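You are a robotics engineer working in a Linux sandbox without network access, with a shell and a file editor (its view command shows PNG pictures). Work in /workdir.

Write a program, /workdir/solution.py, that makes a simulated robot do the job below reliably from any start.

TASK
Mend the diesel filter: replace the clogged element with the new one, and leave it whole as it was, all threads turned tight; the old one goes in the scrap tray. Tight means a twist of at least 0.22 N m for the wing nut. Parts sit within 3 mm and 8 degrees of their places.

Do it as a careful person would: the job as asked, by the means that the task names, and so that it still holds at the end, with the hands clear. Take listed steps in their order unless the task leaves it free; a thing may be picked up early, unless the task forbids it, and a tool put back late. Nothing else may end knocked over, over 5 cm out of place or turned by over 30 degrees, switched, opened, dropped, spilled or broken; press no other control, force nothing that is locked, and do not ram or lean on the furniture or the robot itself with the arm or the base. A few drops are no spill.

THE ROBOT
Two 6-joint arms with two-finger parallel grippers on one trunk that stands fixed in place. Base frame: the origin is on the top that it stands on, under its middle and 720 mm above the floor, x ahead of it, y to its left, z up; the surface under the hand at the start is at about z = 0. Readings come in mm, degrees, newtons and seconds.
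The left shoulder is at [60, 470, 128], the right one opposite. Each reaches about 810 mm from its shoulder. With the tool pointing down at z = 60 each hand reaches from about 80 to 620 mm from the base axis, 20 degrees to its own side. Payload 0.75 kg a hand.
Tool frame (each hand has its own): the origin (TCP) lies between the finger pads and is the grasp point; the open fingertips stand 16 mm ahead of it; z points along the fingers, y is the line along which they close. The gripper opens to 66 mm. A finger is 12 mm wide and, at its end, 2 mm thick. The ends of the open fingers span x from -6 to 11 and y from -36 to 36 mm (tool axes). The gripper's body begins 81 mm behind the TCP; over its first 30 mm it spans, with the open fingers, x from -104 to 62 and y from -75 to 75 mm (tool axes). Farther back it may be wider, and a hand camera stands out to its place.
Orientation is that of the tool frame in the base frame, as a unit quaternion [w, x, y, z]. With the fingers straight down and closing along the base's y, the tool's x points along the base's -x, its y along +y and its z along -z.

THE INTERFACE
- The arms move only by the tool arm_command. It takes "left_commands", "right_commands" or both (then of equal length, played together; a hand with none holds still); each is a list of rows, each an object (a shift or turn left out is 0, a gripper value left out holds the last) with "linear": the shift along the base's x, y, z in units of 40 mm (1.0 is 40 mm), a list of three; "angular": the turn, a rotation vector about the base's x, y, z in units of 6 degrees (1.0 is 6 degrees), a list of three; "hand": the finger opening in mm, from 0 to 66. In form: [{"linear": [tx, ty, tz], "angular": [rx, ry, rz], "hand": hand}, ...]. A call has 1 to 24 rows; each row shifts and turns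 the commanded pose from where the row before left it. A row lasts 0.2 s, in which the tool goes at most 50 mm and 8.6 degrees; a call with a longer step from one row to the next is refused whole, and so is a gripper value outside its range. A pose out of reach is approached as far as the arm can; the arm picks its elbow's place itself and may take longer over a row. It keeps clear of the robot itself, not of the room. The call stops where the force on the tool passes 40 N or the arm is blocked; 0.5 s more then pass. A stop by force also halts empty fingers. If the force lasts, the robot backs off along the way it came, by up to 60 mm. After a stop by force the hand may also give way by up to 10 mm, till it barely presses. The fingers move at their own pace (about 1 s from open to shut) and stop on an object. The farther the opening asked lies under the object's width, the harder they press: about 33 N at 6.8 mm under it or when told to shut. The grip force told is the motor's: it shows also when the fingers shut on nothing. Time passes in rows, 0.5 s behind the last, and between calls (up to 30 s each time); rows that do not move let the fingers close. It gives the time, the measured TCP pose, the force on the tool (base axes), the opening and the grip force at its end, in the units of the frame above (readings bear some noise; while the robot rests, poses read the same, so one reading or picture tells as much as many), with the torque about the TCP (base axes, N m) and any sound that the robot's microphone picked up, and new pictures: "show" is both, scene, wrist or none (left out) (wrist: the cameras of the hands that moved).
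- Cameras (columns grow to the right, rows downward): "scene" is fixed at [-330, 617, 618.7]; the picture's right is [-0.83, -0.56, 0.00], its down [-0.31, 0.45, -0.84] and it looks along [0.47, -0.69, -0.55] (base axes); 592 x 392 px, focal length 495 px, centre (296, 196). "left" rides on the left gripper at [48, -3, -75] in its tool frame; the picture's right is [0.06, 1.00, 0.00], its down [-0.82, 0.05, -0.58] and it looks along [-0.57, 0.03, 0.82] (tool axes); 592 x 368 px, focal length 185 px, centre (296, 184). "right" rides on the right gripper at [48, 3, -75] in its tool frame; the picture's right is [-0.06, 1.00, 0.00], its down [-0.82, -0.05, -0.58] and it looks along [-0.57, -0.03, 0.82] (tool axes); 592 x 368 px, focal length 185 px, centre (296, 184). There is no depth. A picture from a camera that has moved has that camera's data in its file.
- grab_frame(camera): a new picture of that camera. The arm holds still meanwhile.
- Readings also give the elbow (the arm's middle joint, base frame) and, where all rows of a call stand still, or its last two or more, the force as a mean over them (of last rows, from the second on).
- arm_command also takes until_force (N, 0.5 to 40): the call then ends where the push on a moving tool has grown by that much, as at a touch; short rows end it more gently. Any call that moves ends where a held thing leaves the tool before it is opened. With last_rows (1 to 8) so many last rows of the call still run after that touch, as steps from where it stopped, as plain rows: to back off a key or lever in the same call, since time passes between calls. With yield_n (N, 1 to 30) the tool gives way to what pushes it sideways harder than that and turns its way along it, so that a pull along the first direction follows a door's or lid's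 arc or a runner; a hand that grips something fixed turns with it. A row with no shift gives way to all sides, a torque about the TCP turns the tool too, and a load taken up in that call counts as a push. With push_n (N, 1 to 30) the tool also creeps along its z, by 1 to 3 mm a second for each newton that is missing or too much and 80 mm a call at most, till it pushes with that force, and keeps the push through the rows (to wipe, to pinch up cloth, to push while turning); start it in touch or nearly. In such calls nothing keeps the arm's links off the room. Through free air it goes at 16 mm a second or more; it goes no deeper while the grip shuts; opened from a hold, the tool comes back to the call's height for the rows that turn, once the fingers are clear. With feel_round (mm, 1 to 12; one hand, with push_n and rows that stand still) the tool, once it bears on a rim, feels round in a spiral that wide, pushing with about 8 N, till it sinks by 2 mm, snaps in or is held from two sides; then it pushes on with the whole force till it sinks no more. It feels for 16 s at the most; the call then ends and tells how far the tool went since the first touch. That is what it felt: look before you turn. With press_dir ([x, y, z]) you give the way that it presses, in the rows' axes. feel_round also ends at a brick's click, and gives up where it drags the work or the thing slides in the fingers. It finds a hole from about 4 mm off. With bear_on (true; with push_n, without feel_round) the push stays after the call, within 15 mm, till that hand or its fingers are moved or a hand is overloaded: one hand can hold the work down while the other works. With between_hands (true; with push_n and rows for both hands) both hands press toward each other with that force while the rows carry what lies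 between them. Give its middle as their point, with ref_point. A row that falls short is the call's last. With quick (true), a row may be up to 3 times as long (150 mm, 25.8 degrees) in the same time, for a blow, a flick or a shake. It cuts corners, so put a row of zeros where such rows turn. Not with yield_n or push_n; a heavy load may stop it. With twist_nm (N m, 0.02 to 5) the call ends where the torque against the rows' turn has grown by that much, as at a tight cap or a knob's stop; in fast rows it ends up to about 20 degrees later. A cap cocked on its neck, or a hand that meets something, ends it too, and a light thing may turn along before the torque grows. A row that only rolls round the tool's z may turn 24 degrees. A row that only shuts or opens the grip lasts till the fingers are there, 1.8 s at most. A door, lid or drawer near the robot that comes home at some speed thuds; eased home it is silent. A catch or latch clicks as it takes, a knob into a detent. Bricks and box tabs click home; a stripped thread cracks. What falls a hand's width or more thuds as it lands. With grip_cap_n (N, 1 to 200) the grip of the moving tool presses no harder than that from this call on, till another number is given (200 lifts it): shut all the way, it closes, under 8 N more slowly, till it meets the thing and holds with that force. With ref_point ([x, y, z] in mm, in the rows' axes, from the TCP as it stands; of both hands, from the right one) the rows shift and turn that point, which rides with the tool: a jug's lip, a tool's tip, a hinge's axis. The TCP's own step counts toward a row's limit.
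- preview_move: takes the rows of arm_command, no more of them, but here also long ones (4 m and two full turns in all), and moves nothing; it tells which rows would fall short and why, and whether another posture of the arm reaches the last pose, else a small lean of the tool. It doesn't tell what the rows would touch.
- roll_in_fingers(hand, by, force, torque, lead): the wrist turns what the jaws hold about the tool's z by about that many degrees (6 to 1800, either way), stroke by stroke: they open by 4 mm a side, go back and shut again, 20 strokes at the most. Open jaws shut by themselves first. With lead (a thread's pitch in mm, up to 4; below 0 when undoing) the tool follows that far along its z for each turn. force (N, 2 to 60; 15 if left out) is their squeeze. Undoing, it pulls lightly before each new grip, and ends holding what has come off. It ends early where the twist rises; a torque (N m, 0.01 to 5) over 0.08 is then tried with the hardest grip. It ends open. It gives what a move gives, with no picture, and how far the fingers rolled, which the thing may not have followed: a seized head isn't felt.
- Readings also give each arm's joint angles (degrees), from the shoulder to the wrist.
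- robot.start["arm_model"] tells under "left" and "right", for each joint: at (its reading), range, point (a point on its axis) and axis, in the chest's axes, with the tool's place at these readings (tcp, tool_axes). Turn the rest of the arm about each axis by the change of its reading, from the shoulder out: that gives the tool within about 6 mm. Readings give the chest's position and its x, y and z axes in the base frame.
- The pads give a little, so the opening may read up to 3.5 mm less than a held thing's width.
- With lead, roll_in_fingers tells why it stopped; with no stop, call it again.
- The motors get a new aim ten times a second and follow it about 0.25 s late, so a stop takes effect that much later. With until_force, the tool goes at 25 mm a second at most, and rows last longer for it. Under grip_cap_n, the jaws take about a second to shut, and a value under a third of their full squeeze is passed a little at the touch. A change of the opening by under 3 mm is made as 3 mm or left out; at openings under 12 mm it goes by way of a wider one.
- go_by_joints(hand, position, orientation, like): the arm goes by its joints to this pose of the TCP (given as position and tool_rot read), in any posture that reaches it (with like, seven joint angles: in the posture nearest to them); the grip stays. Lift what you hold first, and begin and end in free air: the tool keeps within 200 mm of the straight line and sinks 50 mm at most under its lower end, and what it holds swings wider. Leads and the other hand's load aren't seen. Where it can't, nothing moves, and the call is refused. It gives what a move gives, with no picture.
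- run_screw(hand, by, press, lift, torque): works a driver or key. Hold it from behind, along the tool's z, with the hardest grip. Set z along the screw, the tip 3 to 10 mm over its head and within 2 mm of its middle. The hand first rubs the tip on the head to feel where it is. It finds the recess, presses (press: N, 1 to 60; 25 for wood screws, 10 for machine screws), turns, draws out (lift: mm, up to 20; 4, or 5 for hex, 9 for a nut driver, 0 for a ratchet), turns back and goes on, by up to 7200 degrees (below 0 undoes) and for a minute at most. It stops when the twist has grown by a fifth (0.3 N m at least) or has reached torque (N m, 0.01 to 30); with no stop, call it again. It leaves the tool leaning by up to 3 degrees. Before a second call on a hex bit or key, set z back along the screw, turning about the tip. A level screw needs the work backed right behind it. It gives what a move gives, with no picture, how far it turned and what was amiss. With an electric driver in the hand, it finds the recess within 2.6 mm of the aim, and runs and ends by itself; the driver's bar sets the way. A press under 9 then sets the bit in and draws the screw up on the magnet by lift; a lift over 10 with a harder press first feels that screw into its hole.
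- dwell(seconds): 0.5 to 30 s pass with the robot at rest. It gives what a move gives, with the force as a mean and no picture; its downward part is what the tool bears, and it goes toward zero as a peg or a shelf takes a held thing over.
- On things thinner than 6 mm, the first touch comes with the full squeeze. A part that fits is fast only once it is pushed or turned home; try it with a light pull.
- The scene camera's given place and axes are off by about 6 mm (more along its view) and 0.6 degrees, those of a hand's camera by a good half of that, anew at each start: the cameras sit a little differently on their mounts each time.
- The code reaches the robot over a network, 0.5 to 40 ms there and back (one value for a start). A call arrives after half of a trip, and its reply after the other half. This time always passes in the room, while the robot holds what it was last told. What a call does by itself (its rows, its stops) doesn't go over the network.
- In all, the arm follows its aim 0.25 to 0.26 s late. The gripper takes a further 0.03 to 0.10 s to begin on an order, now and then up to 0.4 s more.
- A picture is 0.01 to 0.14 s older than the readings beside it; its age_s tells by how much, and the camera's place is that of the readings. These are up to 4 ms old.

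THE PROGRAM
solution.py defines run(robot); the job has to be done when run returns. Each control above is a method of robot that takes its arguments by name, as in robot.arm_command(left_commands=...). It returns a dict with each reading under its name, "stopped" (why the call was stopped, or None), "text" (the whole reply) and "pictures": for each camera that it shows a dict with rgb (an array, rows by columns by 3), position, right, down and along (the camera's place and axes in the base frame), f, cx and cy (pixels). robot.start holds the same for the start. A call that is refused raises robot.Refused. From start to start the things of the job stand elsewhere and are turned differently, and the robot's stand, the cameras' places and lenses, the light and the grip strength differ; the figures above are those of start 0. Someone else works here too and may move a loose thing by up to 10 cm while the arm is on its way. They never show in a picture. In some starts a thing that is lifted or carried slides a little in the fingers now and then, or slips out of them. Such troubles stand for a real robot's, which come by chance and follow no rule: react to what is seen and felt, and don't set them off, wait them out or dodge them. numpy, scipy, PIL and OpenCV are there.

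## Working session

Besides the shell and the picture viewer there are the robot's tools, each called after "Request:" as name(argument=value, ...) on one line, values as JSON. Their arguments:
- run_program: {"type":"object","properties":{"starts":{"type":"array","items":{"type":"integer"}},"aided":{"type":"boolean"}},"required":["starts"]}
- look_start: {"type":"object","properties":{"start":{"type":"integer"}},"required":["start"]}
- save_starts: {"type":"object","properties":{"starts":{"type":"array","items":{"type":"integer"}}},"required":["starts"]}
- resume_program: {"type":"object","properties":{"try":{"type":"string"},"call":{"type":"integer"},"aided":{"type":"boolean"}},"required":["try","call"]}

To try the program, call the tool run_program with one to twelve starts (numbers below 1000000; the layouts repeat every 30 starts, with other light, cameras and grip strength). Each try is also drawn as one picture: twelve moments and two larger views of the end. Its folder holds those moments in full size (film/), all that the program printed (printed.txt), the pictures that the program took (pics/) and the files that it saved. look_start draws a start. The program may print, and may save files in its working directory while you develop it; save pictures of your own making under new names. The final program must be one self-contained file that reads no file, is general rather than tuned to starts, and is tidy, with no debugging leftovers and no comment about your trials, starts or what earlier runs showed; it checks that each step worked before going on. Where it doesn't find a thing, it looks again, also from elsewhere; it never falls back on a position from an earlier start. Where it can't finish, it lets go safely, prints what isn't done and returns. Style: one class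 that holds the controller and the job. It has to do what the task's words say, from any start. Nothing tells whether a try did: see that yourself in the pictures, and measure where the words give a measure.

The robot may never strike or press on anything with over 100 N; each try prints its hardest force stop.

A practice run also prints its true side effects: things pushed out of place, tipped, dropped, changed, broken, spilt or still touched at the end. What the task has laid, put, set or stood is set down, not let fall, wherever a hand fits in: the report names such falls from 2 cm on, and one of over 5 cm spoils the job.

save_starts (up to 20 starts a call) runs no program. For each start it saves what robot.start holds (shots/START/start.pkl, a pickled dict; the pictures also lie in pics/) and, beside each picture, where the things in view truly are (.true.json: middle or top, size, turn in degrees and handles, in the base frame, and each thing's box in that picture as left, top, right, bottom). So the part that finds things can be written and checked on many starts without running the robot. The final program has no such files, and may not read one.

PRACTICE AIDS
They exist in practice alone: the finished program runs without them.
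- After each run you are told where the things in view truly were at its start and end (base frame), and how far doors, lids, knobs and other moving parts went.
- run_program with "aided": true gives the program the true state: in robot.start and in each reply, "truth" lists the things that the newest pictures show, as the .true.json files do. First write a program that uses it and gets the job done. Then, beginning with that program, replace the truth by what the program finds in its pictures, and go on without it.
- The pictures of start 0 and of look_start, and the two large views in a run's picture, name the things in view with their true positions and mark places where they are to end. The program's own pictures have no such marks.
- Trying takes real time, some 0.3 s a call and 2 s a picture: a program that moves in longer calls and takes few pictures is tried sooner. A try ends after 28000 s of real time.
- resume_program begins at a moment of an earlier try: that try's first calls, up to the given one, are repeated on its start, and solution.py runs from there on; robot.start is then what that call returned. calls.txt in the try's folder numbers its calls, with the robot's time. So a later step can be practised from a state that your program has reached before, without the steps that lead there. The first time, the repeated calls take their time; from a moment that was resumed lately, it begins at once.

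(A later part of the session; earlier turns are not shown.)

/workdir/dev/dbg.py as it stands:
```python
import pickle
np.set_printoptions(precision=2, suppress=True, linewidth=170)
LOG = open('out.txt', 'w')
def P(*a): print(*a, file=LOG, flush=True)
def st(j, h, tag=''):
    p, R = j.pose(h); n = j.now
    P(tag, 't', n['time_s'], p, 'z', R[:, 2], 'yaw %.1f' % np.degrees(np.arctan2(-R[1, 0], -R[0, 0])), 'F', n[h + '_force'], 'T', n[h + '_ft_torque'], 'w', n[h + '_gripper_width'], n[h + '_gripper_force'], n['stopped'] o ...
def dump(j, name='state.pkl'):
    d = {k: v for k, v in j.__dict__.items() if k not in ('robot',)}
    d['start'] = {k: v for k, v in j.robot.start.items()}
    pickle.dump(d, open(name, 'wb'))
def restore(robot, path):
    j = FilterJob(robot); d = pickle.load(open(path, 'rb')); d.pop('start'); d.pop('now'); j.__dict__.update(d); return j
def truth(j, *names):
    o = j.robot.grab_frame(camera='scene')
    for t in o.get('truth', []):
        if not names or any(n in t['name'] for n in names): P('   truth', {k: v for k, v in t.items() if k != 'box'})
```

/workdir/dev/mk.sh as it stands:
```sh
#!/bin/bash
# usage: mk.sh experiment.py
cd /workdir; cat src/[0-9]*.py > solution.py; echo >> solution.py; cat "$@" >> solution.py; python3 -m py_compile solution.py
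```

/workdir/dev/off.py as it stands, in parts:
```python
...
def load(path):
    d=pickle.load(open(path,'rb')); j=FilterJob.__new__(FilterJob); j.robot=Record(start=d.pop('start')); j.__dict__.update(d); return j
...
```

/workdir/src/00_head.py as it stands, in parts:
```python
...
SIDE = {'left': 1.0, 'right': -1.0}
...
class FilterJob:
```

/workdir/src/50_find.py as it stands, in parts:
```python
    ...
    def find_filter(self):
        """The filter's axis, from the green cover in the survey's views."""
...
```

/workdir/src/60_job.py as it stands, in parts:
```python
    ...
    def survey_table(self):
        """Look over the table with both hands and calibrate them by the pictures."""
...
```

```bash
cd /workdir && cut -c1-170 runs/030_start0/out.txt | sed -e "s/'size.*'yaw'/yaw/" -e "s/'tilt.*//"
```

```text
begin t 866.9 [156.39  62.4  156.39] z [ 0.01  0.   -1.  ] yaw -119.7 F [-0.9, -1.3, -0.8] T [-0.31, -0.1, 0.04] w 41.9 32.7  
-120.0017556447648
grip t 873.6 [157.09  63.5  158.89] z [-0.  0. -1.] yaw -120.0 F [-1.5, 6.3, 0.5] T [-0.14, -0.09, 0.01] w 42.6 33.4  
yaw -122.4 lag 0.57 [-0.22, -0.14, 0.06] [-1.42, 7.1, 0.08] 42.6 []
yaw -125.4 lag 0.49 [-0.27, -0.14, 0.07] [-2.3, 8.67, 0.3] 42.6 []
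yaw -128.3 lag 0.68 [-0.3, -0.19, 0.04] [-2.24, 9.5, 0.01] 42.6 []
yaw -131.2 lag 0.70 [0.15, 0.12, 0.05] [-0.76, 3.91, 2.06] 42.6 []
time_s: 880.1
left_position: [155.7, 66.4, 156.6]
left_tool_rot: [-0.017, 0.918, 0.396, 0.008]
left_force: [-1.3, 3.7, 2.3]
left_mean force: [-0.76, 3.91, 2.06]
left_ft_torque: [0.15, 0.12, 0.05]
left_gripper_width: 42.6
left_gripper_force: 32.4
left_joint angles: [77.0, 13.2, 0.0, 86.4, -0.6, 82.6, -56.4]
left_elbow: [89.1, 347.0, 406.1]
right_position: [195.7, -306.9, 247.6]
right_tool_rot: [0.131, -0.633, 0.754, 0.115]
right_force: [0.3, 0.0, 0.2]
right_mean force: [-0.15, 0.1, 0.17]
right_ft_torque: [-0.01, -0.01, 0.01]
right_gripper_width: 60.1
right_gripper_force: 0.0
right_joint angles: [37.2, -38.6, 0.0, 121.8, 13.9, 82.3, -42.9]
right_elbow: [-52.1, -555.0, 400.2]
left joints allow a turn about the tool's z of: [110.0, -230.0]
chest position: [0.1, 0.1, 128.1]
chest axes: [[1.0, 0.0, 0.0], [0.0, 1.0, 0.0], [0.0, 0.0, 1.0]]
yaw -134.4 lag 0.57 [0.04, -0.18, 0.03] [-0.78, 5.36, 1.97] 42.6 []
yaw -137.3 lag 0.63 [0.05, -0.19, 0.05] [-0.88, 5.45, 1.56] 42.6 []
yaw -140.2 lag 0.73 [0.14, 0.14, 0.08] [-0.59, 3.81, 4.17] 42.6 []
yaw -143.4 lag 0.58 [-0.27, -0.23, 0.05] [-1.63, 7.09, 0.37] 42.6 []
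yaw -146.0 lag 0.97 [-0.01, 0.05, 0.06] [-0.65, 3.75, 1.86] 42.6 []
yaw -149.0 lag 0.88 [-0.27, -0.22, 0.09] [-1.83, 7.28, 0.24] 42.6 []
yaw -151.6 lag 1.38 [-0.02, 0.1, 0.1] [-0.54, 3.66, 1.65] 42.6 []
yaw -154.7 lag 1.23 [-0.06, 0.02, 0.14] [-0.87, 5.42, 1.06] 42.6 []
   truth {'name': 'filter head', 'centre': [152.0, 63.0, 72.0], yaw: -86.0, 
   truth {'name': 'wing nut', 'centre': [152.0, 63.0, 147.0], yaw: 116.0, 
yaw -157.6 lag 1.31 [0.02, 0.05, 0.14] [-0.78, 4.2, 1.62] 42.6 []
   truth {'name': 'filter head', 'centre': [152.0, 63.0, 72.0], yaw: -86.0, 
   truth {'name': 'wing nut', 'centre': [152.0, 63.0, 147.0], yaw: 113.0, 
yaw -160.3 lag 1.64 [0.03, 0.1, 0.18] [-0.72, 3.85, 1.58] 42.6 []
   truth {'name': 'filter head', 'centre': [152.0, 63.0, 72.0], yaw: -86.0, 
   truth {'name': 'wing nut', 'centre': [152.0, 63.0, 147.0], yaw: 110.0, 
yaw -163.3 lag 1.62 [-0.06, 0.06, 0.2] [-1.7, 7.11, 0.09] 42.6 []
   truth {'name': 'filter head', 'centre': [152.0, 63.0, 72.0], yaw: -86.0, 
   truth {'name': 'wing nut', 'centre': [152.0, 63.0, 147.0], yaw: 107.0, 
yaw -166.0 lag 1.98 [0.06, 0.17, 0.23] [-0.85, 3.43, 1.78] 42.6 []
   truth {'name': 'filter head', 'centre': [152.0, 63.0, 72.0], yaw: -86.0, 
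   truth {'name': 'wing nut', 'centre': [152.0, 63.0, 147.0], yaw: 104.0, 
yaw -168.7 lag 2.21 [0.17, 0.15, 0.32] [-0.75, 3.32, 1.9] 42.6 []
   truth {'name': 'filter head', 'centre': [152.0, 63.0, 72.0], yaw: -86.0, 
   truth {'name': 'wing nut', 'centre': [152.0, 63.0, 147.0], yaw: 102.0, 
yaw -171.7 lag 2.23 [0.09, 0.13, 0.33] [-0.74, 2.15, 2.13] 42.6 []
   truth {'name': 'filter head', 'centre': [152.0, 63.0, 72.0], yaw: -86.0, 
   truth {'name': 'wing nut', 'centre': [152.0, 63.0, 147.0], yaw: 99.0, 
yaw -174.2 lag 2.70 [0.15, 0.15, 0.37] [-1.06, 1.76, 2.78] 42.6 []
   truth {'name': 'filter head', 'centre': [152.0, 63.0, 72.0], yaw: -86.0, 
   truth {'name': 'wing nut', 'centre': [152.0, 63.0, 147.0], yaw: 96.0, 
yaw -176.9 lag 3.06 [0.06, 0.15, 0.42] [-0.94, 2.88, 1.88] 42.6 []
   truth {'name': 'filter head', 'centre': [152.0, 63.0, 72.0], yaw: -86.0, 
   truth {'name': 'wing nut', 'centre': [152.0, 63.0, 147.0], yaw: 94.0, 
yaw -179.7 lag 3.20 [0.14, 0.09, 0.5] [-1.06, 3.08, 1.88] 42.6 []
   truth {'name': 'filter head', 'centre': [152.0, 63.0, 72.0], yaw: -86.0, 
   truth {'name': 'wing nut', 'centre': [152.0, 63.0, 147.0], yaw: 91.0, 
yaw 177.6 lag 3.56 [0.01, 0.06, 0.49] [-1.2, 3.98, -0.09] 42.6 []
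   truth {'name': 'filter head', 'centre': [152.0, 63.0, 72.0], yaw: -86.0, 
   truth {'name': 'wing nut', 'centre': [152.0, 63.0, 147.0], yaw: 89.0, 
yaw 174.1 lag 3.00 [-0.16, 0.04, 0.41] [-1.79, 6.79, -0.05] 42.6 []
   truth {'name': 'filter head', 'centre': [152.0, 63.0, 72.0], yaw: -86.0, 
   truth {'name': 'wing nut', 'centre': [152.0, 63.0, 147.0], yaw: 87.0, 
yaw 170.6 lag 2.55 [0.01, 0.07, 0.31] [-0.43, 2.84, -0.06] 42.2 []
   truth {'name': 'filter head', 'centre': [152.0, 63.0, 72.0], yaw: -86.0, 
   truth {'name': 'wing nut', 'centre': [152.0, 63.0, 147.0], yaw: 87.0, 
yaw 167.5 lag 2.44 [0.08, 0.01, 0.37] [-1.93, 6.17, 0.06] 41.9 []
   truth {'name': 'filter head', 'centre': [152.0, 63.0, 72.0], yaw: -86.0, 
   truth {'name': 'wing nut', 'centre': [152.0, 63.0, 147.0], yaw: 87.0, 
yaw 163.5 lag 1.39 [0.31, -0.06, 0.21] [-1.05, 2.62, 3.1] 41.6 []
   truth {'name': 'filter head', 'centre': [152.0, 63.0, 72.0], yaw: -86.0, 
   truth {'name': 'wing nut', 'centre': [152.0, 63.0, 147.0], yaw: 86.0, 
yaw 160.4 lag 1.36 [0.04, 0.04, 0.21] [-1.64, 4.6, 1.17] 41.2 []
   truth {'name': 'filter head', 'centre': [152.0, 63.0, 72.0], yaw: -86.0, 
   truth {'name': 'wing nut', 'centre': [152.0, 63.0, 147.0], yaw: 86.0, 
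yaw 156.9 lag 0.85 [0.19, 0.06, 0.17] [-1.8, 4.8, 2.65] 40.6 []
   truth {'name': 'filter head', 'centre': [152.0, 62.0, 72.0], yaw: -86.0, 
   truth {'name': 'wing nut', 'centre': [152.0, 62.0, 147.0], yaw: 86.0, 
yaw 154.5 lag 1.38 [0.12, 0.15, 0.18] [-2.05, 4.59, 2.3] 39.6 []
   truth {'name': 'filter head', 'centre': [152.0, 62.0, 72.0], yaw: -87.0, 
   truth {'name': 'wing nut', 'centre': [152.0, 62.0, 147.0], yaw: 86.0, 
yaw 152.6 lag 2.49 [-0.2, 0.0, 0.37] [-3.03, 8.49, -0.22] 39.3 []
   truth {'name': 'filter head', 'centre': [153.0, 62.0, 72.0], yaw: -87.0, 
   truth {'name': 'wing nut', 'centre': [153.0, 62.0, 147.0], yaw: 85.0, 
yaw 145.5 lag -1.59 [0.16, -0.1, -0.29] [1.55, -0.82, 1.3] 24.1 []
   truth {'name': 'filter head', 'centre': [154.0, 66.0, 72.0], yaw: -84.0, 
   truth {'name': 'wing nut', 'centre': [154.0, 66.0, 147.0], yaw: 94.0, 
yaw 143.9 lag -0.14 [0.11, -0.06, -0.07] [0.46, 2.02, 1.24] 14.2 []
yaw 141.0 lag -0.08 [0.17, 0.1, -0.06] [0.66, 0.11, 2.08] 14.2 []
yaw 138.6 lag 0.49 [-0.12, -0.05, 0.04] [0.18, 2.11, 0.22] 13.9 []
yaw 136.3 lag 1.23 [-0.2, -0.08, 0.12] [0.25, 3.07, -0.04] 13.9 []
yaw 133.8 lag 1.72 [-0.17, -0.03, 0.2] [-0.26, 3.26, 0.25] 13.9 []
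   truth {'name': 'filter head', 'centre': [153.0, 62.0, 72.0], yaw: -83.0, 
   truth {'name': 'wing nut', 'centre': [153.0, 62.0, 147.0], yaw: 112.0, 
yaw 130.7 lag 1.59 [-0.07, -0.18, 0.17] [-0.72, 3.78, -0.07] 13.9 []
   truth {'name': 'filter head', 'centre': [153.0, 62.0, 72.0], yaw: -83.0, 
   truth {'name': 'wing nut', 'centre': [153.0, 62.0, 147.0], yaw: 110.0, 
yaw 127.8 lag 1.77 [-0.03, 0.17, 0.21] [-0.1, 2.58, 0.0] 13.9 []
   truth {'name': 'filter head', 'centre': [153.0, 62.0, 72.0], yaw: -83.0, 
   truth {'name': 'wing nut', 'centre': [153.0, 62.0, 147.0], yaw: 109.0, 
yaw 125.2 lag 2.16 [-0.1, -0.09, 0.22] [-1.04, 5.66, 0.25] 13.9 []
   truth {'name': 'filter head', 'centre': [153.0, 62.0, 72.0], yaw: -83.0, 
   truth {'name': 'wing nut', 'centre': [153.0, 62.0, 147.0], yaw: 107.0, 
yaw 122.3 lag 2.19 [-0.2, 0.11, 0.23] [-0.9, 5.14, -0.11] 13.9 []
   truth {'name': 'filter head', 'centre': [153.0, 62.0, 72.0], yaw: -83.0, 
   truth {'name': 'wing nut', 'centre': [153.0, 62.0, 147.0], yaw: 105.0, 
```

```bash
cd /workdir && cat > dev/e7.py <<'EOF'
def run(robot):
    j = FilterJob(robot)
    j.miss = j.survey_table(); j.c = j.find_filter()
    j.truth = {t['name']: t for t in robot.start['truth']}
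    for t in robot.grab_frame(camera='scene').get('truth', []): j.truth[t['name']] = t
    for h in SIDE:
        for t in robot.grab_frame(camera=h).get('truth', []): j.truth[t['name']] = t
    P(j.miss, j.c, len(j.survey), len(j.matches), [a.errors for a in j.arms.values()])
    for v in j.survey: v.__dict__.pop('colour', None); v.features.descriptors = None
    dump(j)
EOF
dev/mk.sh dev/dbg.py dev/x.py dev/e7.py; df -h /workdir | tail -1; python3 -c "
import pickle
s=pickle.load(open('/workdir/shots/0/start.pkl','rb'))
print(s['arm_model']['left']); print(s['arm_model']['right']); print(s.keys())"
```

```text
/dev/vda        252G  3.0G   79G   4% /
{'at': [49.54, 2.23, 0.0, 78.97, -0.04, 99.63, 49.31], 'range': [[-175.0, 175.0], [-104.0, 70.0], [0.0, 0.0], [2.0, 178.0], [-175.0, 175.0], [-105.0, 126.0], [-175.0, 175.0]], 'point': [[60.0, 470.0, -48.0], [60.0, 470.0, 0.0], [60.0, 470.0, 0.0], [106.2, 415.8, 297.5], [234.4, 265.4, 328.1], [298.6, 190.2, 343.4], [297.6, 191.5, 238.6]], 'axis': [[0.0, 0.0, -1.0], [0.7609, 0.6489, 0.0], [0.0, 0.0, 0.0], [0.7609, 0.6489, 0.0], [-0.6412, 0.752, -0.153], [0.7608, 0.6489, 0.0007], [0.0089, -0.0116, 0.9999]], 'slides': [False, False, False, False, False, False, False], 'tcp': [296.9, 192.6, 143.7], 'tool_axes': [[-1.0, 0.0032, 0.0081], [0.0032, 0.9999, 0.0116], [-0.0081, 0.0116, -0.9999]]}
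{'at': [61.45, 25.88, 0.0, 45.09, 0.08, 109.97, 61.16], 'range': [[-175.0, 175.0], [-104.0, 70.0], [0.0, 0.0], [2.0, 178.0], [-175.0, 175.0], [-105.0, 126.0], [-175.0, 175.0]], 'point': [[60.0, -470.0, -48.0], [60.0, -470.0, 0.0], [60.0, -470.0, 0.0], [148.2, -307.9, 243.9], [238.6, -141.8, 309.1], [283.8, -58.8, 341.7], [282.8, -60.2, 237.0]], 'axis': [[0.0, 0.0, 1.0], [-0.8784, 0.478, 0.0], [0.0, 0.0, 0.0], [-0.8784, 0.478, 0.0], [0.4519, 0.8304, 0.3259], [-0.8786, 0.4776, 0.0013], [-0.009, -0.0139, -0.9999]], 'slides': [False, False, False, False, False, False, False], 'tcp': [282.0, -61.6, 142.0], 'tool_axes': [[-1.0, -0.0047, 0.0083], [-0.0048, 0.9999, -0.0139], [-0.0082, -0.0139, -0.9999]]}
dict_keys(['stopped', 'text', 'time_s', 'left_position', 'left_tool_rot', 'left_force', 'left_ft_torque', 'left_gripper_width', 'left_gripper_force', 'left_joint angles', 'left_elbow', 'right_position', 'right_tool_rot', 'right_force', 'right_ft_torque', 'right_gripper_width', 'right_gripper_force', 'right_joint angles', 'right_elbow', 'chest position', 'chest axes', 'pictures', 'arm_model'])
```

Request:
run_program(starts=[0,1,2,3,4,5,6,7,8,9], aided=true)

```text
start 0: the program ran to its end; ended at 53 s after 49 calls; force stops 0; side effects: none; picture: runs/031_start0/film.png
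truly, at the start (base frame, mm): filter head middle [153.0, 61.0, 72.0], turned -85.0 degrees; new element middle [90.0, 302.0, 39.0], turned -43.0 degrees; filter cover middle [153.0, 61.0, 87.0], turned -85.0 degrees; copper washer middle [153.0, 61.0, 135.0], turned -85.0 degrees; wing nut middle [153.0, 61.0, 147.0], turned -85.0 degrees; leaflet middle [401.0, 20.0, 133.0], turned -95.0 degrees; scrap tray middle [108.0, -226.0, 18.0], turned -114.0 degrees; filter board middle [79.0, 291.0, 11.0], turned -77.0 degrees; thick short bolt middle [452.0, 469.0, 11.0], turned 67.0 degrees; thin short bolt middle [478.0, 505.0, 9.0], turned 105.0 degrees
truly, at the end (base frame, mm): filter head middle [153.0, 61.0, 72.0], turned -85.0 degrees; new element middle [90.0, 302.0, 39.0], turned -43.0 degrees; filter cover middle [153.0, 61.0, 87.0], turned -85.0 degrees; copper washer middle [153.0, 61.0, 135.0], turned -85.0 degrees; wing nut middle [153.0, 61.0, 147.0], turned -85.0 degrees; scrap tray middle [108.0, -226.0, 18.0], turned -114.0 degrees; filter board middle [79.0, 291.0, 11.0], turned -77.0 degrees; leaflet middle [401.0, 20.0, 133.0], turned -95.0 degrees; thick short bolt middle [452.0, 469.0, 11.0], turned 67.0 degrees

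start 1: the program ran to its end; ended at 54 s after 49 calls; force stops 0; side effects: none; picture: runs/031_start1/film.png
truly, at the start (base frame, mm): filter head middle [221.0, -49.0, 72.0], turned -93.0 degrees; new element middle [86.0, 207.0, 39.0], turned 1.0 degrees; filter cover middle [221.0, -49.0, 87.0], turned -93.0 degrees; wing nut middle [221.0, -49.0, 147.0], turned -93.0 degrees; scrap top [98.0, -265.0, 4.0], turned -109.0 degrees; big nut middle [519.0, 421.0, 9.0], turned -70.0 degrees; thick short bolt middle [502.0, 369.0, 11.0], turned 67.0 degrees; thin short bolt middle [528.0, 405.0, 9.0], turned 105.0 degrees; ball stud middle [594.0, 412.0, 16.0], turned to -0.0 degrees (shut 0.0, open 22.0); bolt nut middle [611.0, 470.0, 12.0], turned -94.0 degrees; pebble middle [611.0, -397.0, 4.0], turned -13.0 degrees; ball joint middle [630.0, 397.0, 14.0], turned 122.0 degrees; long bright bolt middle [638.0, 444.0, 13.0], turned 86.0 degrees; longer dark bolt middle [649.0, 467.0, 13.0], turned -94.0 degrees; longest bolt middle [665.0, 488.0, 12.0], turned 85.0 degrees; shoulder pin middle [669.0, 506.0, 9.0], turned 84.0 degrees
truly, at the end (base frame, mm): filter head middle [221.0, -49.0, 72.0], turned -93.0 degrees; new element middle [86.0, 207.0, 39.0], turned 1.0 degrees; filter cover middle [221.0, -49.0, 87.0], turned -93.0 degrees; copper washer middle [221.0, -49.0, 135.0], turned -93.0 degrees; wing nut middle [221.0, -49.0, 147.0], turned -93.0 degrees; scrap top [98.0, -265.0, 4.0], turned -109.0 degrees; scrap tray middle [98.0, -265.0, 18.0], turned -109.0 degrees; leaflet middle [425.0, -78.0, 133.0], turned -98.0 degrees; filter board middle [127.0, 144.0, 11.0], turned -90.0 degrees; thick short bolt middle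 [502.0, 369.0, 11.0], turned 67.0 degrees; thin short bolt middle [528.0, 405.0, 9.0], turned 105.0 degrees; big nut middle [519.0, 421.0, 9.0], turned -70.0 degrees
truly, parts that move: ball stud turns from 0 (shut) to 22 (open) degrees: -0 at the start, -0 to -0 on the way, -0 at the end

start 2: the program ran to its end; ended at 52 s after 49 calls; force stops 0; side effects: none; picture: runs/031_start2/film.png
truly, at the start (base frame, mm): filter head middle [142.0, -41.0, 72.0], turned -65.0 degrees; new element middle [159.0, 156.0, 39.0], turned 49.0 degrees; filter cover middle [142.0, -41.0, 87.0], turned -65.0 degrees; wing nut middle [142.0, -41.0, 147.0], turned -65.0 degrees; scrap top [77.0, -271.0, 4.0], turned -84.0 degrees; thick short bolt middle [502.0, 419.0, 11.0], turned 67.0 degrees; big nut middle [519.0, 471.0, 9.0], turned -70.0 degrees; thin short bolt middle [528.0, 455.0, 9.0], turned 105.0 degrees; ball stud middle [594.0, 462.0, 16.0], turned to -0.0 degrees (shut 0.0, open 22.0); bolt nut middle [611.0, 520.0, 12.0], turned -94.0 degrees; ball joint middle [630.0, 447.0, 14.0], turned 122.0 degrees; long bright bolt middle [638.0, 494.0, 13.0], turned 86.0 degrees; scrap tray middle [77.0, -271.0, 18.0], turned -84.0 degrees; leaflet middle [452.0, -77.0, 133.0], turned -91.0 degrees; longer dark bolt middle [649.0, 517.0, 13.0], turned -94.0 degrees; longest bolt middle [665.0, 538.0, 12.0], turned 85.0 degrees
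truly, at the end (base frame, mm): filter head middle [142.0, -41.0, 72.0], turned -65.0 degrees; new element middle [159.0, 156.0, 39.0], turned 49.0 degrees; filter cover middle [142.0, -41.0, 87.0], turned -65.0 degrees; copper washer middle [142.0, -41.0, 135.0], turned -65.0 degrees; wing nut middle [142.0, -41.0, 147.0], turned -65.0 degrees; scrap top [77.0, -271.0, 4.0], turned -84.0 degrees; filter board middle [130.0, 217.0, 11.0], turned -94.0 degrees; scrap tray middle [77.0, -271.0, 18.0], turned -84.0 degrees; leaflet middle [452.0, -77.0, 133.0], turned -91.0 degrees; thick short bolt middle [502.0, 419.0, 11.0], turned 67.0 degrees; thin short bolt middle [528.0, 455.0, 9.0], turned 105.0 degrees; big nut middle [519.0, 471.0, 9.0], turned -70.0 degrees
truly, parts that move: ball stud turns from 0 (shut) to 22 (open) degrees: -0 at the start, -0 to -0 on the way, -0 at the end

start 3: the program ran to its end; ended at 53 s after 49 calls; force stops 0; side effects: none; picture: runs/031_start3/film.png
truly, at the start (base frame, mm): filter head middle [129.0, 31.0, 72.0], turned -101.0 degrees; new element middle [34.0, 212.0, 39.0], turned 145.0 degrees; filter cover middle [129.0, 31.0, 87.0], turned -101.0 degrees; copper washer middle [129.0, 31.0, 135.0], turned -101.0 degrees; wing nut middle [129.0, 31.0, 147.0], turned -101.0 degrees; scrap top [99.0, -169.0, 4.0], turned -80.0 degrees; leaflet middle [395.0, 74.0, 133.0], turned -80.0 degrees; scrap tray middle [99.0, -169.0, 18.0], turned -80.0 degrees; pebble middle [600.0, -127.0, 5.0], turned 53.0 degrees; filter board middle [34.0, 242.0, 11.0], turned -70.0 degrees
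truly, at the end (base frame, mm): filter head middle [129.0, 31.0, 72.0], turned -101.0 degrees; new element middle [34.0, 212.0, 39.0], turned 145.0 degrees; filter cover middle [129.0, 31.0, 87.0], turned -101.0 degrees; copper washer middle [129.0, 31.0, 135.0], turned -101.0 degrees; wing nut middle [129.0, 31.0, 147.0], turned -101.0 degrees; scrap top [99.0, -169.0, 4.0], turned -80.0 degrees; scrap tray middle [99.0, -169.0, 18.0], turned -80.0 degrees; leaflet middle [395.0, 74.0, 133.0], turned -80.0 degrees; filter board middle [34.0, 242.0, 11.0], turned -70.0 degrees; thick short bolt middle [452.0, 469.0, 11.0], turned 67.0 degrees; thin short bolt middle [478.0, 505.0, 9.0], turned 105.0 degrees; pebble middle [561.0, -297.0, 4.0], turned -13.0 degrees

start 4: the program ran to its end; ended at 52 s after 49 calls; force stops 0; side effects: none; picture: runs/031_start4/film.png
truly, at the start (base frame, mm): filter head middle [175.0, 33.0, 72.0], turned -106.0 degrees; new element middle [119.0, 301.0, 39.0], turned -39.0 degrees; filter cover middle [175.0, 33.0, 87.0], turned -106.0 degrees; copper washer middle [175.0, 33.0, 135.0], turned -106.0 degrees; wing nut middle [175.0, 33.0, 147.0], turned -106.0 degrees; scrap top [146.0, -172.0, 4.0], turned -62.0 degrees; leaflet middle [453.0, -1.0, 133.0], turned -81.0 degrees; filter board middle [163.0, 244.0, 11.0], turned -83.0 degrees; scrap tray middle [146.0, -172.0, 18.0], turned -62.0 degrees
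truly, at the end (base frame, mm): filter head middle [175.0, 33.0, 72.0], turned -106.0 degrees; new element middle [119.0, 301.0, 39.0], turned -39.0 degrees; filter cover middle [175.0, 33.0, 87.0], turned -106.0 degrees; copper washer middle [175.0, 33.0, 135.0], turned -106.0 degrees; wing nut middle [175.0, 33.0, 147.0], turned -106.0 degrees; scrap top [146.0, -172.0, 4.0], turned -62.0 degrees; filter board middle [163.0, 244.0, 11.0], turned -83.0 degrees; scrap tray middle [146.0, -172.0, 18.0], turned -62.0 degrees; thick short bolt middle [502.0, 469.0, 11.0], turned 67.0 degrees; leaflet middle [453.0, -1.0, 133.0], turned -81.0 degrees; thin short bolt middle [528.0, 505.0, 9.0], turned 105.0 degrees

start 5: the program ran to its end; ended at 52 s after 49 calls; force stops 0; side effects: none; picture: runs/031_start5/film.png
truly, at the start (base frame, mm): filter head middle [160.0, 31.0, 72.0], turned -85.0 degrees; new element middle [74.0, 301.0, 39.0], turned 161.0 degrees; filter cover middle [160.0, 31.0, 87.0], turned -85.0 degrees; copper washer middle [160.0, 31.0, 135.0], turned -85.0 degrees; wing nut middle [160.0, 31.0, 147.0], turned -85.0 degrees; scrap top [86.0, -226.0, 4.0], turned -118.0 degrees; leaflet middle [406.0, 53.0, 133.0], turned -107.0 degrees; scrap tray middle [86.0, -226.0, 18.0], turned -118.0 degrees; filter board middle [78.0, 244.0, 11.0], turned -82.0 degrees; pebble middle [561.0, -297.0, 4.0], turned -13.0 degrees; pebble middle [600.0, -127.0, 5.0], turned 53.0 degrees; tile chip middle [597.0, -330.0, 4.0], turned 42.0 degrees; thick short bolt middle [452.0, 469.0, 11.0], turned 67.0 degrees
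truly, at the end (base frame, mm): filter head middle [160.0, 31.0, 72.0], turned -85.0 degrees; new element middle [74.0, 301.0, 39.0], turned 161.0 degrees; filter cover middle [160.0, 31.0, 87.0], turned -85.0 degrees; copper washer middle [160.0, 31.0, 135.0], turned -85.0 degrees; wing nut middle [160.0, 31.0, 147.0], turned -85.0 degrees; scrap top [86.0, -226.0, 4.0], turned -118.0 degrees; scrap tray middle [86.0, -226.0, 18.0], turned -118.0 degrees; filter board middle [78.0, 244.0, 11.0], turned -82.0 degrees; leaflet middle [406.0, 53.0, 133.0], turned -107.0 degrees; thick short bolt middle [452.0, 469.0, 11.0], turned 67.0 degrees; thin short bolt middle [478.0, 505.0, 9.0], turned 105.0 degrees; pebble middle [561.0, -297.0, 4.0], turned -13.0 degrees

start 6: the program ran to its end; ended at 52 s after 49 calls; force stops 0; side effects: none; picture: runs/031_start6/film.png
truly, at the start (base frame, mm): filter head middle [152.0, -21.0, 72.0], turned 115.0 degrees; new element middle [142.0, -188.0, 39.0], turned 42.0 degrees; filter cover middle [152.0, -21.0, 87.0], turned 115.0 degrees; wing nut middle [152.0, -21.0, 147.0], turned 115.0 degrees; scrap top [163.0, 220.0, 4.0], turned 127.0 degrees; scrap tray middle [163.0, 220.0, 18.0], turned 127.0 degrees; filter board middle [152.0, -241.0, 11.0], turned 71.0 degrees
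truly, at the end (base frame, mm): filter head middle [152.0, -21.0, 72.0], turned 115.0 degrees; new element middle [142.0, -188.0, 39.0], turned 42.0 degrees; filter cover middle [152.0, -21.0, 87.0], turned 115.0 degrees; scrap top [163.0, 220.0, 4.0], turned 127.0 degrees; scrap tray middle [163.0, 220.0, 18.0], turned 127.0 degrees; filter board middle [152.0, -241.0, 11.0], turned 71.0 degrees

start 7: the program ran to its end; ended at 53 s after 49 calls; force stops 0; side effects: none; picture: runs/031_start7/film.png
truly, at the start (base frame, mm): filter head middle [172.0, 12.0, 72.0], turned -107.0 degrees; new element middle [55.0, 292.0, 39.0], turned 161.0 degrees; filter cover middle [172.0, 12.0, 87.0], turned -107.0 degrees; wing nut middle [172.0, 12.0, 147.0], turned -107.0 degrees; leaflet middle [376.0, 77.0, 133.0], turned -86.0 degrees; scrap tray middle [102.0, -222.0, 18.0], turned -89.0 degrees; filter board middle [87.0, 282.0, 11.0], turned -91.0 degrees; pebble middle [600.0, -127.0, 5.0], turned 53.0 degrees
truly, at the end (base frame, mm): filter head middle [172.0, 12.0, 72.0], turned -107.0 degrees; new element middle [55.0, 292.0, 39.0], turned 161.0 degrees; filter cover middle [172.0, 12.0, 87.0], turned -107.0 degrees; copper washer middle [172.0, 12.0, 135.0], turned -107.0 degrees; wing nut middle [172.0, 12.0, 147.0], turned -107.0 degrees; filter board middle [87.0, 282.0, 11.0], turned -91.0 degrees; scrap tray middle [102.0, -222.0, 18.0], turned -89.0 degrees; leaflet middle [376.0, 77.0, 133.0], turned -86.0 degrees; thick short bolt middle [452.0, 469.0, 11.0], turned 67.0 degrees; thin short bolt middle [478.0, 505.0, 9.0], turned 105.0 degrees

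start 8: the program ran to its end; ended at 53 s after 49 calls; force stops 0; side effects: none; picture: runs/031_start8/film.png
truly, at the start (base frame, mm): filter head middle [156.0, 9.0, 72.0], turned -68.0 degrees; new element middle [114.0, 279.0, 39.0], turned 32.0 degrees; filter cover middle [156.0, 9.0, 87.0], turned -68.0 degrees; wing nut middle [156.0, 9.0, 147.0], turned -68.0 degrees; scrap top [104.0, -199.0, 4.0], turned -117.0 degrees; leaflet middle [391.0, 69.0, 133.0], turned -94.0 degrees; scrap tray middle [104.0, -199.0, 18.0], turned -117.0 degrees; pebble middle [600.0, -127.0, 5.0], turned 53.0 degrees; filter board middle [59.0, 291.0, 11.0], turned -92.0 degrees
truly, at the end (base frame, mm): filter head middle [156.0, 9.0, 72.0], turned -68.0 degrees; new element middle [114.0, 279.0, 39.0], turned 32.0 degrees; filter cover middle [156.0, 9.0, 87.0], turned -68.0 degrees; wing nut middle [156.0, 9.0, 147.0], turned -68.0 degrees; scrap top [104.0, -199.0, 4.0], turned -117.0 degrees; scrap tray middle [104.0, -199.0, 18.0], turned -117.0 degrees; leaflet middle [391.0, 69.0, 133.0], turned -94.0 degrees; filter board middle [59.0, 291.0, 11.0], turned -92.0 degrees; thick short bolt middle [452.0, 469.0, 11.0], turned 67.0 degrees; thin short bolt middle [478.0, 505.0, 9.0], turned 105.0 degrees

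start 9: the program ran to its end; ended at 53 s after 49 calls; force stops 0; side effects: none; picture: runs/031_start9/film.png
truly, at the start (base frame, mm): filter head middle [153.0, -38.0, 72.0], turned -100.0 degrees; new element middle [123.0, 205.0, 39.0], turned -105.0 degrees; filter cover middle [153.0, -38.0, 87.0], turned -100.0 degrees; copper washer middle [153.0, -38.0, 135.0], turned -100.0 degrees; wing nut middle [153.0, -38.0, 147.0], turned -100.0 degrees; scrap top [146.0, -255.0, 4.0], turned -126.0 degrees; thick short bolt middle [502.0, 419.0, 11.0], turned 67.0 degrees; big nut middle [519.0, 471.0, 9.0], turned -70.0 degrees; thin short bolt middle [528.0, 455.0, 9.0], turned 105.0 degrees; scrap tray middle [146.0, -255.0, 18.0], turned -126.0 degrees; ball stud middle [594.0, 462.0, 16.0], turned to -0.0 degrees (shut 0.0, open 22.0); bolt nut middle [611.0, 520.0, 12.0], turned -94.0 degrees; ball joint middle [630.0, 447.0, 14.0], turned 122.0 degrees; long bright bolt middle [638.0, 494.0, 13.0], turned 86.0 degrees; longer dark bolt middle [649.0, 517.0, 13.0], turned -94.0 degrees; longest bolt middle [665.0, 538.0, 12.0], turned 85.0 degrees
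truly, at the end (base frame, mm): filter head middle [153.0, -38.0, 72.0], turned -100.0 degrees; new element middle [123.0, 205.0, 39.0], turned -105.0 degrees; filter cover middle [153.0, -38.0, 87.0], turned -100.0 degrees; copper washer middle [153.0, -38.0, 135.0], turned -100.0 degrees; wing nut middle [153.0, -38.0, 147.0], turned -100.0 degrees; scrap top [146.0, -255.0, 4.0], turned -126.0 degrees; scrap tray middle [146.0, -255.0, 18.0], turned -126.0 degrees; filter board middle [140.0, 162.0, 11.0], turned -80.0 degrees; leaflet middle [422.0, -37.0, 133.0], turned -108.0 degrees; thick short bolt middle [502.0, 419.0, 11.0], turned 67.0 degrees; thin short bolt middle [528.0, 455.0, 9.0], turned 105.0 degrees; big nut middle [519.0, 471.0, 9.0], turned -70.0 degrees
truly, parts that move: ball stud turns from 0 (shut) to 22 (open) degrees: -0 at the start, -0 to -0 on the way, -0 at the end
```

Request:
run_program(starts=[10,11,12,13,14,15,16,17,18,19], aided=true)

```text
start 10: the program ran to its end; ended at 51 s after 49 calls; force stops 0; side effects: none; picture: runs/032_start10/film.png
truly, at the start (base frame, mm): filter head middle [231.0, -34.0, 72.0], turned -106.0 degrees; new element middle [76.0, 189.0, 39.0], turned 159.0 degrees; filter cover middle [231.0, -34.0, 87.0], turned -106.0 degrees; copper washer middle [231.0, -34.0, 135.0], turned -106.0 degrees; wing nut middle [231.0, -34.0, 147.0], turned -106.0 degrees; scrap top [53.0, -192.0, 4.0], turned -81.0 degrees; leaflet middle [471.0, -47.0, 133.0], turned -94.0 degrees; filter board middle [112.0, 179.0, 11.0], turned -91.0 degrees; scrap tray middle [53.0, -192.0, 18.0], turned -81.0 degrees
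truly, at the end (base frame, mm): filter head middle [231.0, -34.0, 72.0], turned -106.0 degrees; new element middle [76.0, 189.0, 39.0], turned 159.0 degrees; filter cover middle [231.0, -34.0, 87.0], turned -106.0 degrees; copper washer middle [231.0, -34.0, 135.0], turned -106.0 degrees; wing nut middle [231.0, -34.0, 147.0], turned -106.0 degrees; scrap top [53.0, -192.0, 4.0], turned -81.0 degrees; filter board middle [112.0, 179.0, 11.0], turned -91.0 degrees; scrap tray middle [53.0, -192.0, 18.0], turned -81.0 degrees; thick short bolt middle [502.0, 419.0, 11.0], turned 67.0 degrees; leaflet middle [471.0, -47.0, 133.0], turned -94.0 degrees; thin short bolt middle [528.0, 455.0, 9.0], turned 105.0 degrees; big nut middle [519.0, 471.0, 9.0], turned -70.0 degrees

start 11: the program crashed; ended at 0 s after 1 calls; force stops 0; side effects: none; picture: runs/032_start11/film.png
truly, at the start (base frame, mm): filter head middle [183.0, -7.0, 72.0], turned -128.0 degrees; new element middle [85.0, 219.0, 39.0], turned 37.0 degrees; filter cover middle [183.0, -7.0, 87.0], turned -128.0 degrees; copper washer middle [183.0, -7.0, 135.0], turned -128.0 degrees; wing nut middle [183.0, -7.0, 147.0], turned -128.0 degrees; scrap top [134.0, -229.0, 4.0], turned -92.0 degrees; leaflet middle [423.0, -28.0, 133.0], turned -89.0 degrees; scrap tray middle [134.0, -229.0, 18.0], turned -92.0 degrees; filter board middle [134.0, 218.0, 11.0], turned -107.0 degrees; pebble middle [650.0, -177.0, 5.0], turned 53.0 degrees
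truly, at the end (base frame, mm): filter head middle [183.0, -7.0, 72.0], turned -128.0 degrees; new element middle [85.0, 219.0, 39.0], turned 37.0 degrees; filter cover middle [183.0, -7.0, 87.0], turned -128.0 degrees; copper washer middle [183.0, -7.0, 135.0], turned -128.0 degrees; wing nut middle [183.0, -7.0, 147.0], turned -128.0 degrees; scrap top [134.0, -229.0, 4.0], turned -92.0 degrees; leaflet middle [423.0, -28.0, 133.0], turned -89.0 degrees; scrap tray middle [134.0, -229.0, 18.0], turned -92.0 degrees; filter board middle [134.0, 218.0, 11.0], turned -107.0 degrees; pebble middle [650.0, -177.0, 5.0], turned 53.0 degrees
Traceback (most recent call last):
  File "solution.py", line 609, in run
    j.miss = j.survey_table(); j.c = j.find_filter()
             ~~~~~~~~~~~~~~^^
  File "solution.py", line 536, in survey_table
    self.take_aim(hand)
    ~~~~~~~~~~~~~^^^^^^
  File "solution.py", line 137, in take_aim
    self.now = self.robot.go_by_joints(hand=hand, position=list(position), orientation=list(np.roll(quaternion, 1)),
               ~~~~~~~~~~~~~~~~~~~~~~~^^^^^^^^^^^^^^^^^^^^^^^^^^^^^^^^^^^^^^^^^^^^^^^^^^^^^^^^^^^^^^^^^^^^^^^^^^^^^^
Refused: it found no way there; nothing moved

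start 12: the program ran to its end; ended at 53 s after 49 calls; force stops 0; side effects: none; picture: runs/032_start12/film.png
truly, at the start (base frame, mm): filter head middle [153.0, -33.0, 72.0], turned 112.0 degrees; filter cover middle [153.0, -33.0, 87.0], turned 112.0 degrees; copper washer middle [153.0, -33.0, 135.0], turned 112.0 degrees; wing nut middle [153.0, -33.0, 147.0], turned 112.0 degrees; scrap top [191.0, 182.0, 4.0], turned 66.0 degrees; scrap tray middle [191.0, 182.0, 18.0], turned 66.0 degrees; filter board middle [179.0, -266.0, 11.0], turned 95.0 degrees
truly, at the end (base frame, mm): filter head middle [153.0, -33.0, 72.0], turned 112.0 degrees; new element middle [133.0, -282.0, 39.0], turned -57.0 degrees; filter cover middle [153.0, -33.0, 87.0], turned 112.0 degrees; copper washer middle [153.0, -33.0, 135.0], turned 112.0 degrees; wing nut middle [153.0, -33.0, 147.0], turned 112.0 degrees; scrap top [191.0, 182.0, 4.0], turned 66.0 degrees; filter board middle [179.0, -266.0, 11.0], turned 95.0 degrees; scrap tray middle [191.0, 182.0, 18.0], turned 66.0 degrees

start 13: the program ran to its end; ended at 53 s after 49 calls; force stops 0; side effects: none; picture: runs/032_start13/film.png
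truly, at the start (base frame, mm): filter head middle [185.0, -17.0, 72.0], turned 90.0 degrees; new element middle [146.0, -275.0, 39.0], turned -157.0 degrees; filter cover middle [185.0, -17.0, 87.0], turned 90.0 degrees; copper washer middle [185.0, -17.0, 135.0], turned 90.0 degrees; wing nut middle [185.0, -17.0, 147.0], turned 90.0 degrees; scrap top [186.0, 160.0, 4.0], turned 90.0 degrees; scrap tray middle [186.0, 160.0, 18.0], turned 90.0 degrees; filter board middle [157.0, -248.0, 11.0], turned 75.0 degrees
truly, at the end (base frame, mm): filter head middle [185.0, -17.0, 72.0], turned 90.0 degrees; new element middle [146.0, -275.0, 39.0], turned -157.0 degrees; filter cover middle [185.0, -17.0, 87.0], turned 90.0 degrees; copper washer middle [185.0, -17.0, 135.0], turned 90.0 degrees; wing nut middle [185.0, -17.0, 147.0], turned 90.0 degrees; scrap top [186.0, 160.0, 4.0], turned 90.0 degrees; filter board middle [157.0, -248.0, 11.0], turned 75.0 degrees; scrap tray middle [186.0, 160.0, 18.0], turned 90.0 degrees

start 14: the program ran to its end; ended at 52 s after 49 calls; force stops 0; side effects: none; picture: runs/032_start14/film.png
truly, at the start (base frame, mm): filter head middle [202.0, -1.0, 72.0], turned -137.0 degrees; new element middle [146.0, 219.0, 39.0], turned 19.0 degrees; filter cover middle [202.0, -1.0, 87.0], turned -137.0 degrees; copper washer middle [202.0, -1.0, 135.0], turned -137.0 degrees; wing nut middle [202.0, -1.0, 147.0], turned -137.0 degrees; scrap top [127.0, -266.0, 4.0], turned -73.0 degrees; leaflet middle [473.0, -74.0, 133.0], turned -102.0 degrees; thick short bolt middle [502.0, 419.0, 11.0], turned 67.0 degrees; big nut middle [519.0, 471.0, 9.0], turned -70.0 degrees; thin short bolt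 middle [528.0, 455.0, 9.0], turned 105.0 degrees; ball stud middle [594.0, 462.0, 16.0], turned to -0.0 degrees (shut 0.0, open 22.0); scrap tray middle [127.0, -266.0, 18.0], turned -73.0 degrees; bolt nut middle [611.0, 520.0, 12.0], turned -94.0 degrees; ball joint middle [630.0, 447.0, 14.0], turned 122.0 degrees; long bright bolt middle [638.0, 494.0, 13.0], turned 86.0 degrees; longer dark bolt middle [649.0, 517.0, 13.0], turned -94.0 degrees
truly, at the end (base frame, mm): filter head middle [202.0, -1.0, 72.0], turned -137.0 degrees; new element middle [146.0, 219.0, 39.0], turned 19.0 degrees; filter cover middle [202.0, -1.0, 87.0], turned -137.0 degrees; copper washer middle [202.0, -1.0, 135.0], turned -137.0 degrees; wing nut middle [202.0, -1.0, 147.0], turned -137.0 degrees; scrap top [127.0, -266.0, 4.0], turned -73.0 degrees; scrap tray middle [127.0, -266.0, 18.0], turned -73.0 degrees; filter board middle [104.0, 225.0, 11.0], turned -82.0 degrees; leaflet middle [473.0, -74.0, 133.0], turned -102.0 degrees; thick short bolt middle [502.0, 419.0, 11.0], turned 67.0 degrees; thin short bolt middle [528.0, 455.0, 9.0], turned 105.0 degrees; big nut middle [519.0, 471.0, 9.0], turned -70.0 degrees
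truly, parts that move: ball stud turns from 0 (shut) to 22 (open) degrees: -0 at the start, -0 to -0 on the way, -0 at the end

start 15: the program ran to its end; ended at 52 s after 49 calls; force stops 0; side effects: none; picture: runs/032_start15/film.png
truly, at the start (base frame, mm): filter head middle [236.0, 0.0, 72.0], turned -81.0 degrees; new element middle [138.0, 183.0, 39.0], turned -130.0 degrees; filter cover middle [236.0, 0.0, 87.0], turned -81.0 degrees; copper washer middle [236.0, 0.0, 135.0], turned -81.0 degrees; wing nut middle [236.0, 0.0, 147.0], turned -81.0 degrees; scrap top [115.0, -196.0, 4.0], turned -69.0 degrees; leaflet middle [467.0, -82.0, 133.0], turned -79.0 degrees; scrap tray middle [115.0, -196.0, 18.0], turned -69.0 degrees; filter board middle [96.0, 215.0, 11.0], turned -74.0 degrees
truly, at the end (base frame, mm): filter head middle [236.0, 0.0, 72.0], turned -81.0 degrees; new element middle [138.0, 183.0, 39.0], turned -130.0 degrees; filter cover middle [236.0, 0.0, 87.0], turned -81.0 degrees; copper washer middle [236.0, 0.0, 135.0], turned -81.0 degrees; wing nut middle [236.0, 0.0, 147.0], turned -81.0 degrees; scrap top [115.0, -196.0, 4.0], turned -69.0 degrees; scrap tray middle [115.0, -196.0, 18.0], turned -69.0 degrees; filter board middle [96.0, 215.0, 11.0], turned -74.0 degrees; leaflet middle [467.0, -82.0, 133.0], turned -79.0 degrees; thick short bolt middle [502.0, 419.0, 11.0], turned 67.0 degrees; thin short bolt middle [528.0, 455.0, 9.0], turned 105.0 degrees; big nut middle [519.0, 471.0, 9.0], turned -70.0 degrees

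start 16: the program ran to its end; ended at 52 s after 49 calls; force stops 0; side effects: none; picture: runs/032_start16/film.png
truly, at the start (base frame, mm): filter head middle [129.0, 14.0, 72.0], turned -101.0 degrees; new element middle [92.0, 222.0, 39.0], turned -74.0 degrees; filter cover middle [129.0, 14.0, 87.0], turned -101.0 degrees; copper washer middle [129.0, 14.0, 135.0], turned -101.0 degrees; wing nut middle [129.0, 14.0, 147.0], turned -101.0 degrees; scrap top [45.0, -200.0, 4.0], turned -83.0 degrees; leaflet middle [374.0, -16.0, 133.0], turned -96.0 degrees; scrap tray middle [45.0, -200.0, 18.0], turned -83.0 degrees; filter board middle [28.0, 265.0, 11.0], turned -72.0 degrees
truly, at the end (base frame, mm): filter head middle [129.0, 14.0, 72.0], turned -101.0 degrees; new element middle [92.0, 222.0, 39.0], turned -74.0 degrees; filter cover middle [129.0, 14.0, 87.0], turned -101.0 degrees; copper washer middle [129.0, 14.0, 135.0], turned -101.0 degrees; wing nut middle [129.0, 14.0, 147.0], turned -101.0 degrees; scrap top [45.0, -200.0, 4.0], turned -83.0 degrees; scrap tray middle [45.0, -200.0, 18.0], turned -83.0 degrees; filter board middle [28.0, 265.0, 11.0], turned -72.0 degrees; leaflet middle [374.0, -16.0, 133.0], turned -96.0 degrees; thick short bolt middle [452.0, 469.0, 11.0], turned 67.0 degrees; thin short bolt middle [478.0, 505.0, 9.0], turned 105.0 degrees; big nut middle [469.0, 521.0, 9.0], turned -70.0 degrees; pebble middle [561.0, -297.0, 4.0], turned -13.0 degrees

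start 17: the program ran to its end; ended at 53 s after 49 calls; force stops 0; side effects: none; picture: runs/032_start17/film.png
truly, at the start (base frame, mm): filter head middle [145.0, 26.0, 72.0], turned -109.0 degrees; new element middle [64.0, 277.0, 39.0], turned 27.0 degrees; filter cover middle [145.0, 26.0, 87.0], turned -109.0 degrees; copper washer middle [145.0, 26.0, 135.0], turned -109.0 degrees; wing nut middle [145.0, 26.0, 147.0], turned -109.0 degrees; scrap top [108.0, -186.0, 4.0], turned -108.0 degrees; leaflet middle [453.0, 85.0, 133.0], turned -81.0 degrees; scrap tray middle [108.0, -186.0, 18.0], turned -108.0 degrees; filter board middle [92.0, 254.0, 11.0], turned -116.0 degrees; pebble middle [650.0, -127.0, 5.0], turned 53.0 degrees
truly, at the end (base frame, mm): filter head middle [145.0, 26.0, 72.0], turned -109.0 degrees; new element middle [64.0, 277.0, 39.0], turned 27.0 degrees; filter cover middle [145.0, 26.0, 87.0], turned -109.0 degrees; copper washer middle [145.0, 26.0, 135.0], turned -109.0 degrees; wing nut middle [145.0, 26.0, 147.0], turned -109.0 degrees; scrap top [108.0, -186.0, 4.0], turned -108.0 degrees; filter board middle [92.0, 254.0, 11.0], turned -116.0 degrees; scrap tray middle [108.0, -186.0, 18.0], turned -108.0 degrees; leaflet middle [453.0, 85.0, 133.0], turned -81.0 degrees; thick short bolt middle [502.0, 469.0, 11.0], turned 67.0 degrees

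start 18: the program ran to its end; ended at 52 s after 49 calls; force stops 0; side effects: none; picture: runs/032_start18/film.png
truly, at the start (base frame, mm): filter head middle [202.0, -20.0, 72.0], turned 84.0 degrees; new element middle [133.0, -241.0, 39.0], turned 57.0 degrees; filter cover middle [202.0, -20.0, 87.0], turned 84.0 degrees; copper washer middle [202.0, -20.0, 135.0], turned 84.0 degrees; wing nut middle [202.0, -20.0, 147.0], turned 84.0 degrees; scrap top [168.0, 187.0, 4.0], turned 91.0 degrees; scrap tray middle [168.0, 187.0, 18.0], turned 91.0 degrees; filter board middle [133.0, -279.0, 11.0], turned 70.0 degrees
truly, at the end (base frame, mm): filter head middle [202.0, -20.0, 72.0], turned 84.0 degrees; new element middle [133.0, -241.0, 39.0], turned 57.0 degrees; filter cover middle [202.0, -20.0, 87.0], turned 84.0 degrees; copper washer middle [202.0, -20.0, 135.0], turned 84.0 degrees; wing nut middle [202.0, -20.0, 147.0], turned 84.0 degrees; scrap top [168.0, 187.0, 4.0], turned 91.0 degrees; filter board middle [133.0, -279.0, 11.0], turned 70.0 degrees; scrap tray middle [168.0, 187.0, 18.0], turned 91.0 degrees

start 19: the program ran to its end; ended at 53 s after 49 calls; force stops 0; side effects: none; picture: runs/032_start19/film.png
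truly, at the start (base frame, mm): filter head middle [138.0, 31.0, 72.0], turned 93.0 degrees; new element middle [75.0, -175.0, 39.0], turned 9.0 degrees; filter cover middle [138.0, 31.0, 87.0], turned 93.0 degrees; wing nut middle [138.0, 31.0, 147.0], turned 93.0 degrees; scrap top [118.0, 240.0, 4.0], turned 105.0 degrees; scrap tray middle [118.0, 240.0, 18.0], turned 105.0 degrees
truly, at the end (base frame, mm): filter head middle [138.0, 31.0, 72.0], turned 93.0 degrees; new element middle [75.0, -175.0, 39.0], turned 9.0 degrees; filter cover middle [138.0, 31.0, 87.0], turned 93.0 degrees; wing nut middle [138.0, 31.0, 147.0], turned 93.0 degrees; scrap top [118.0, 240.0, 4.0], turned 105.0 degrees; scrap tray middle [118.0, 240.0, 18.0], turned 105.0 degrees; filter board middle [126.0, -173.0, 11.0], turned 85.0 degrees
```

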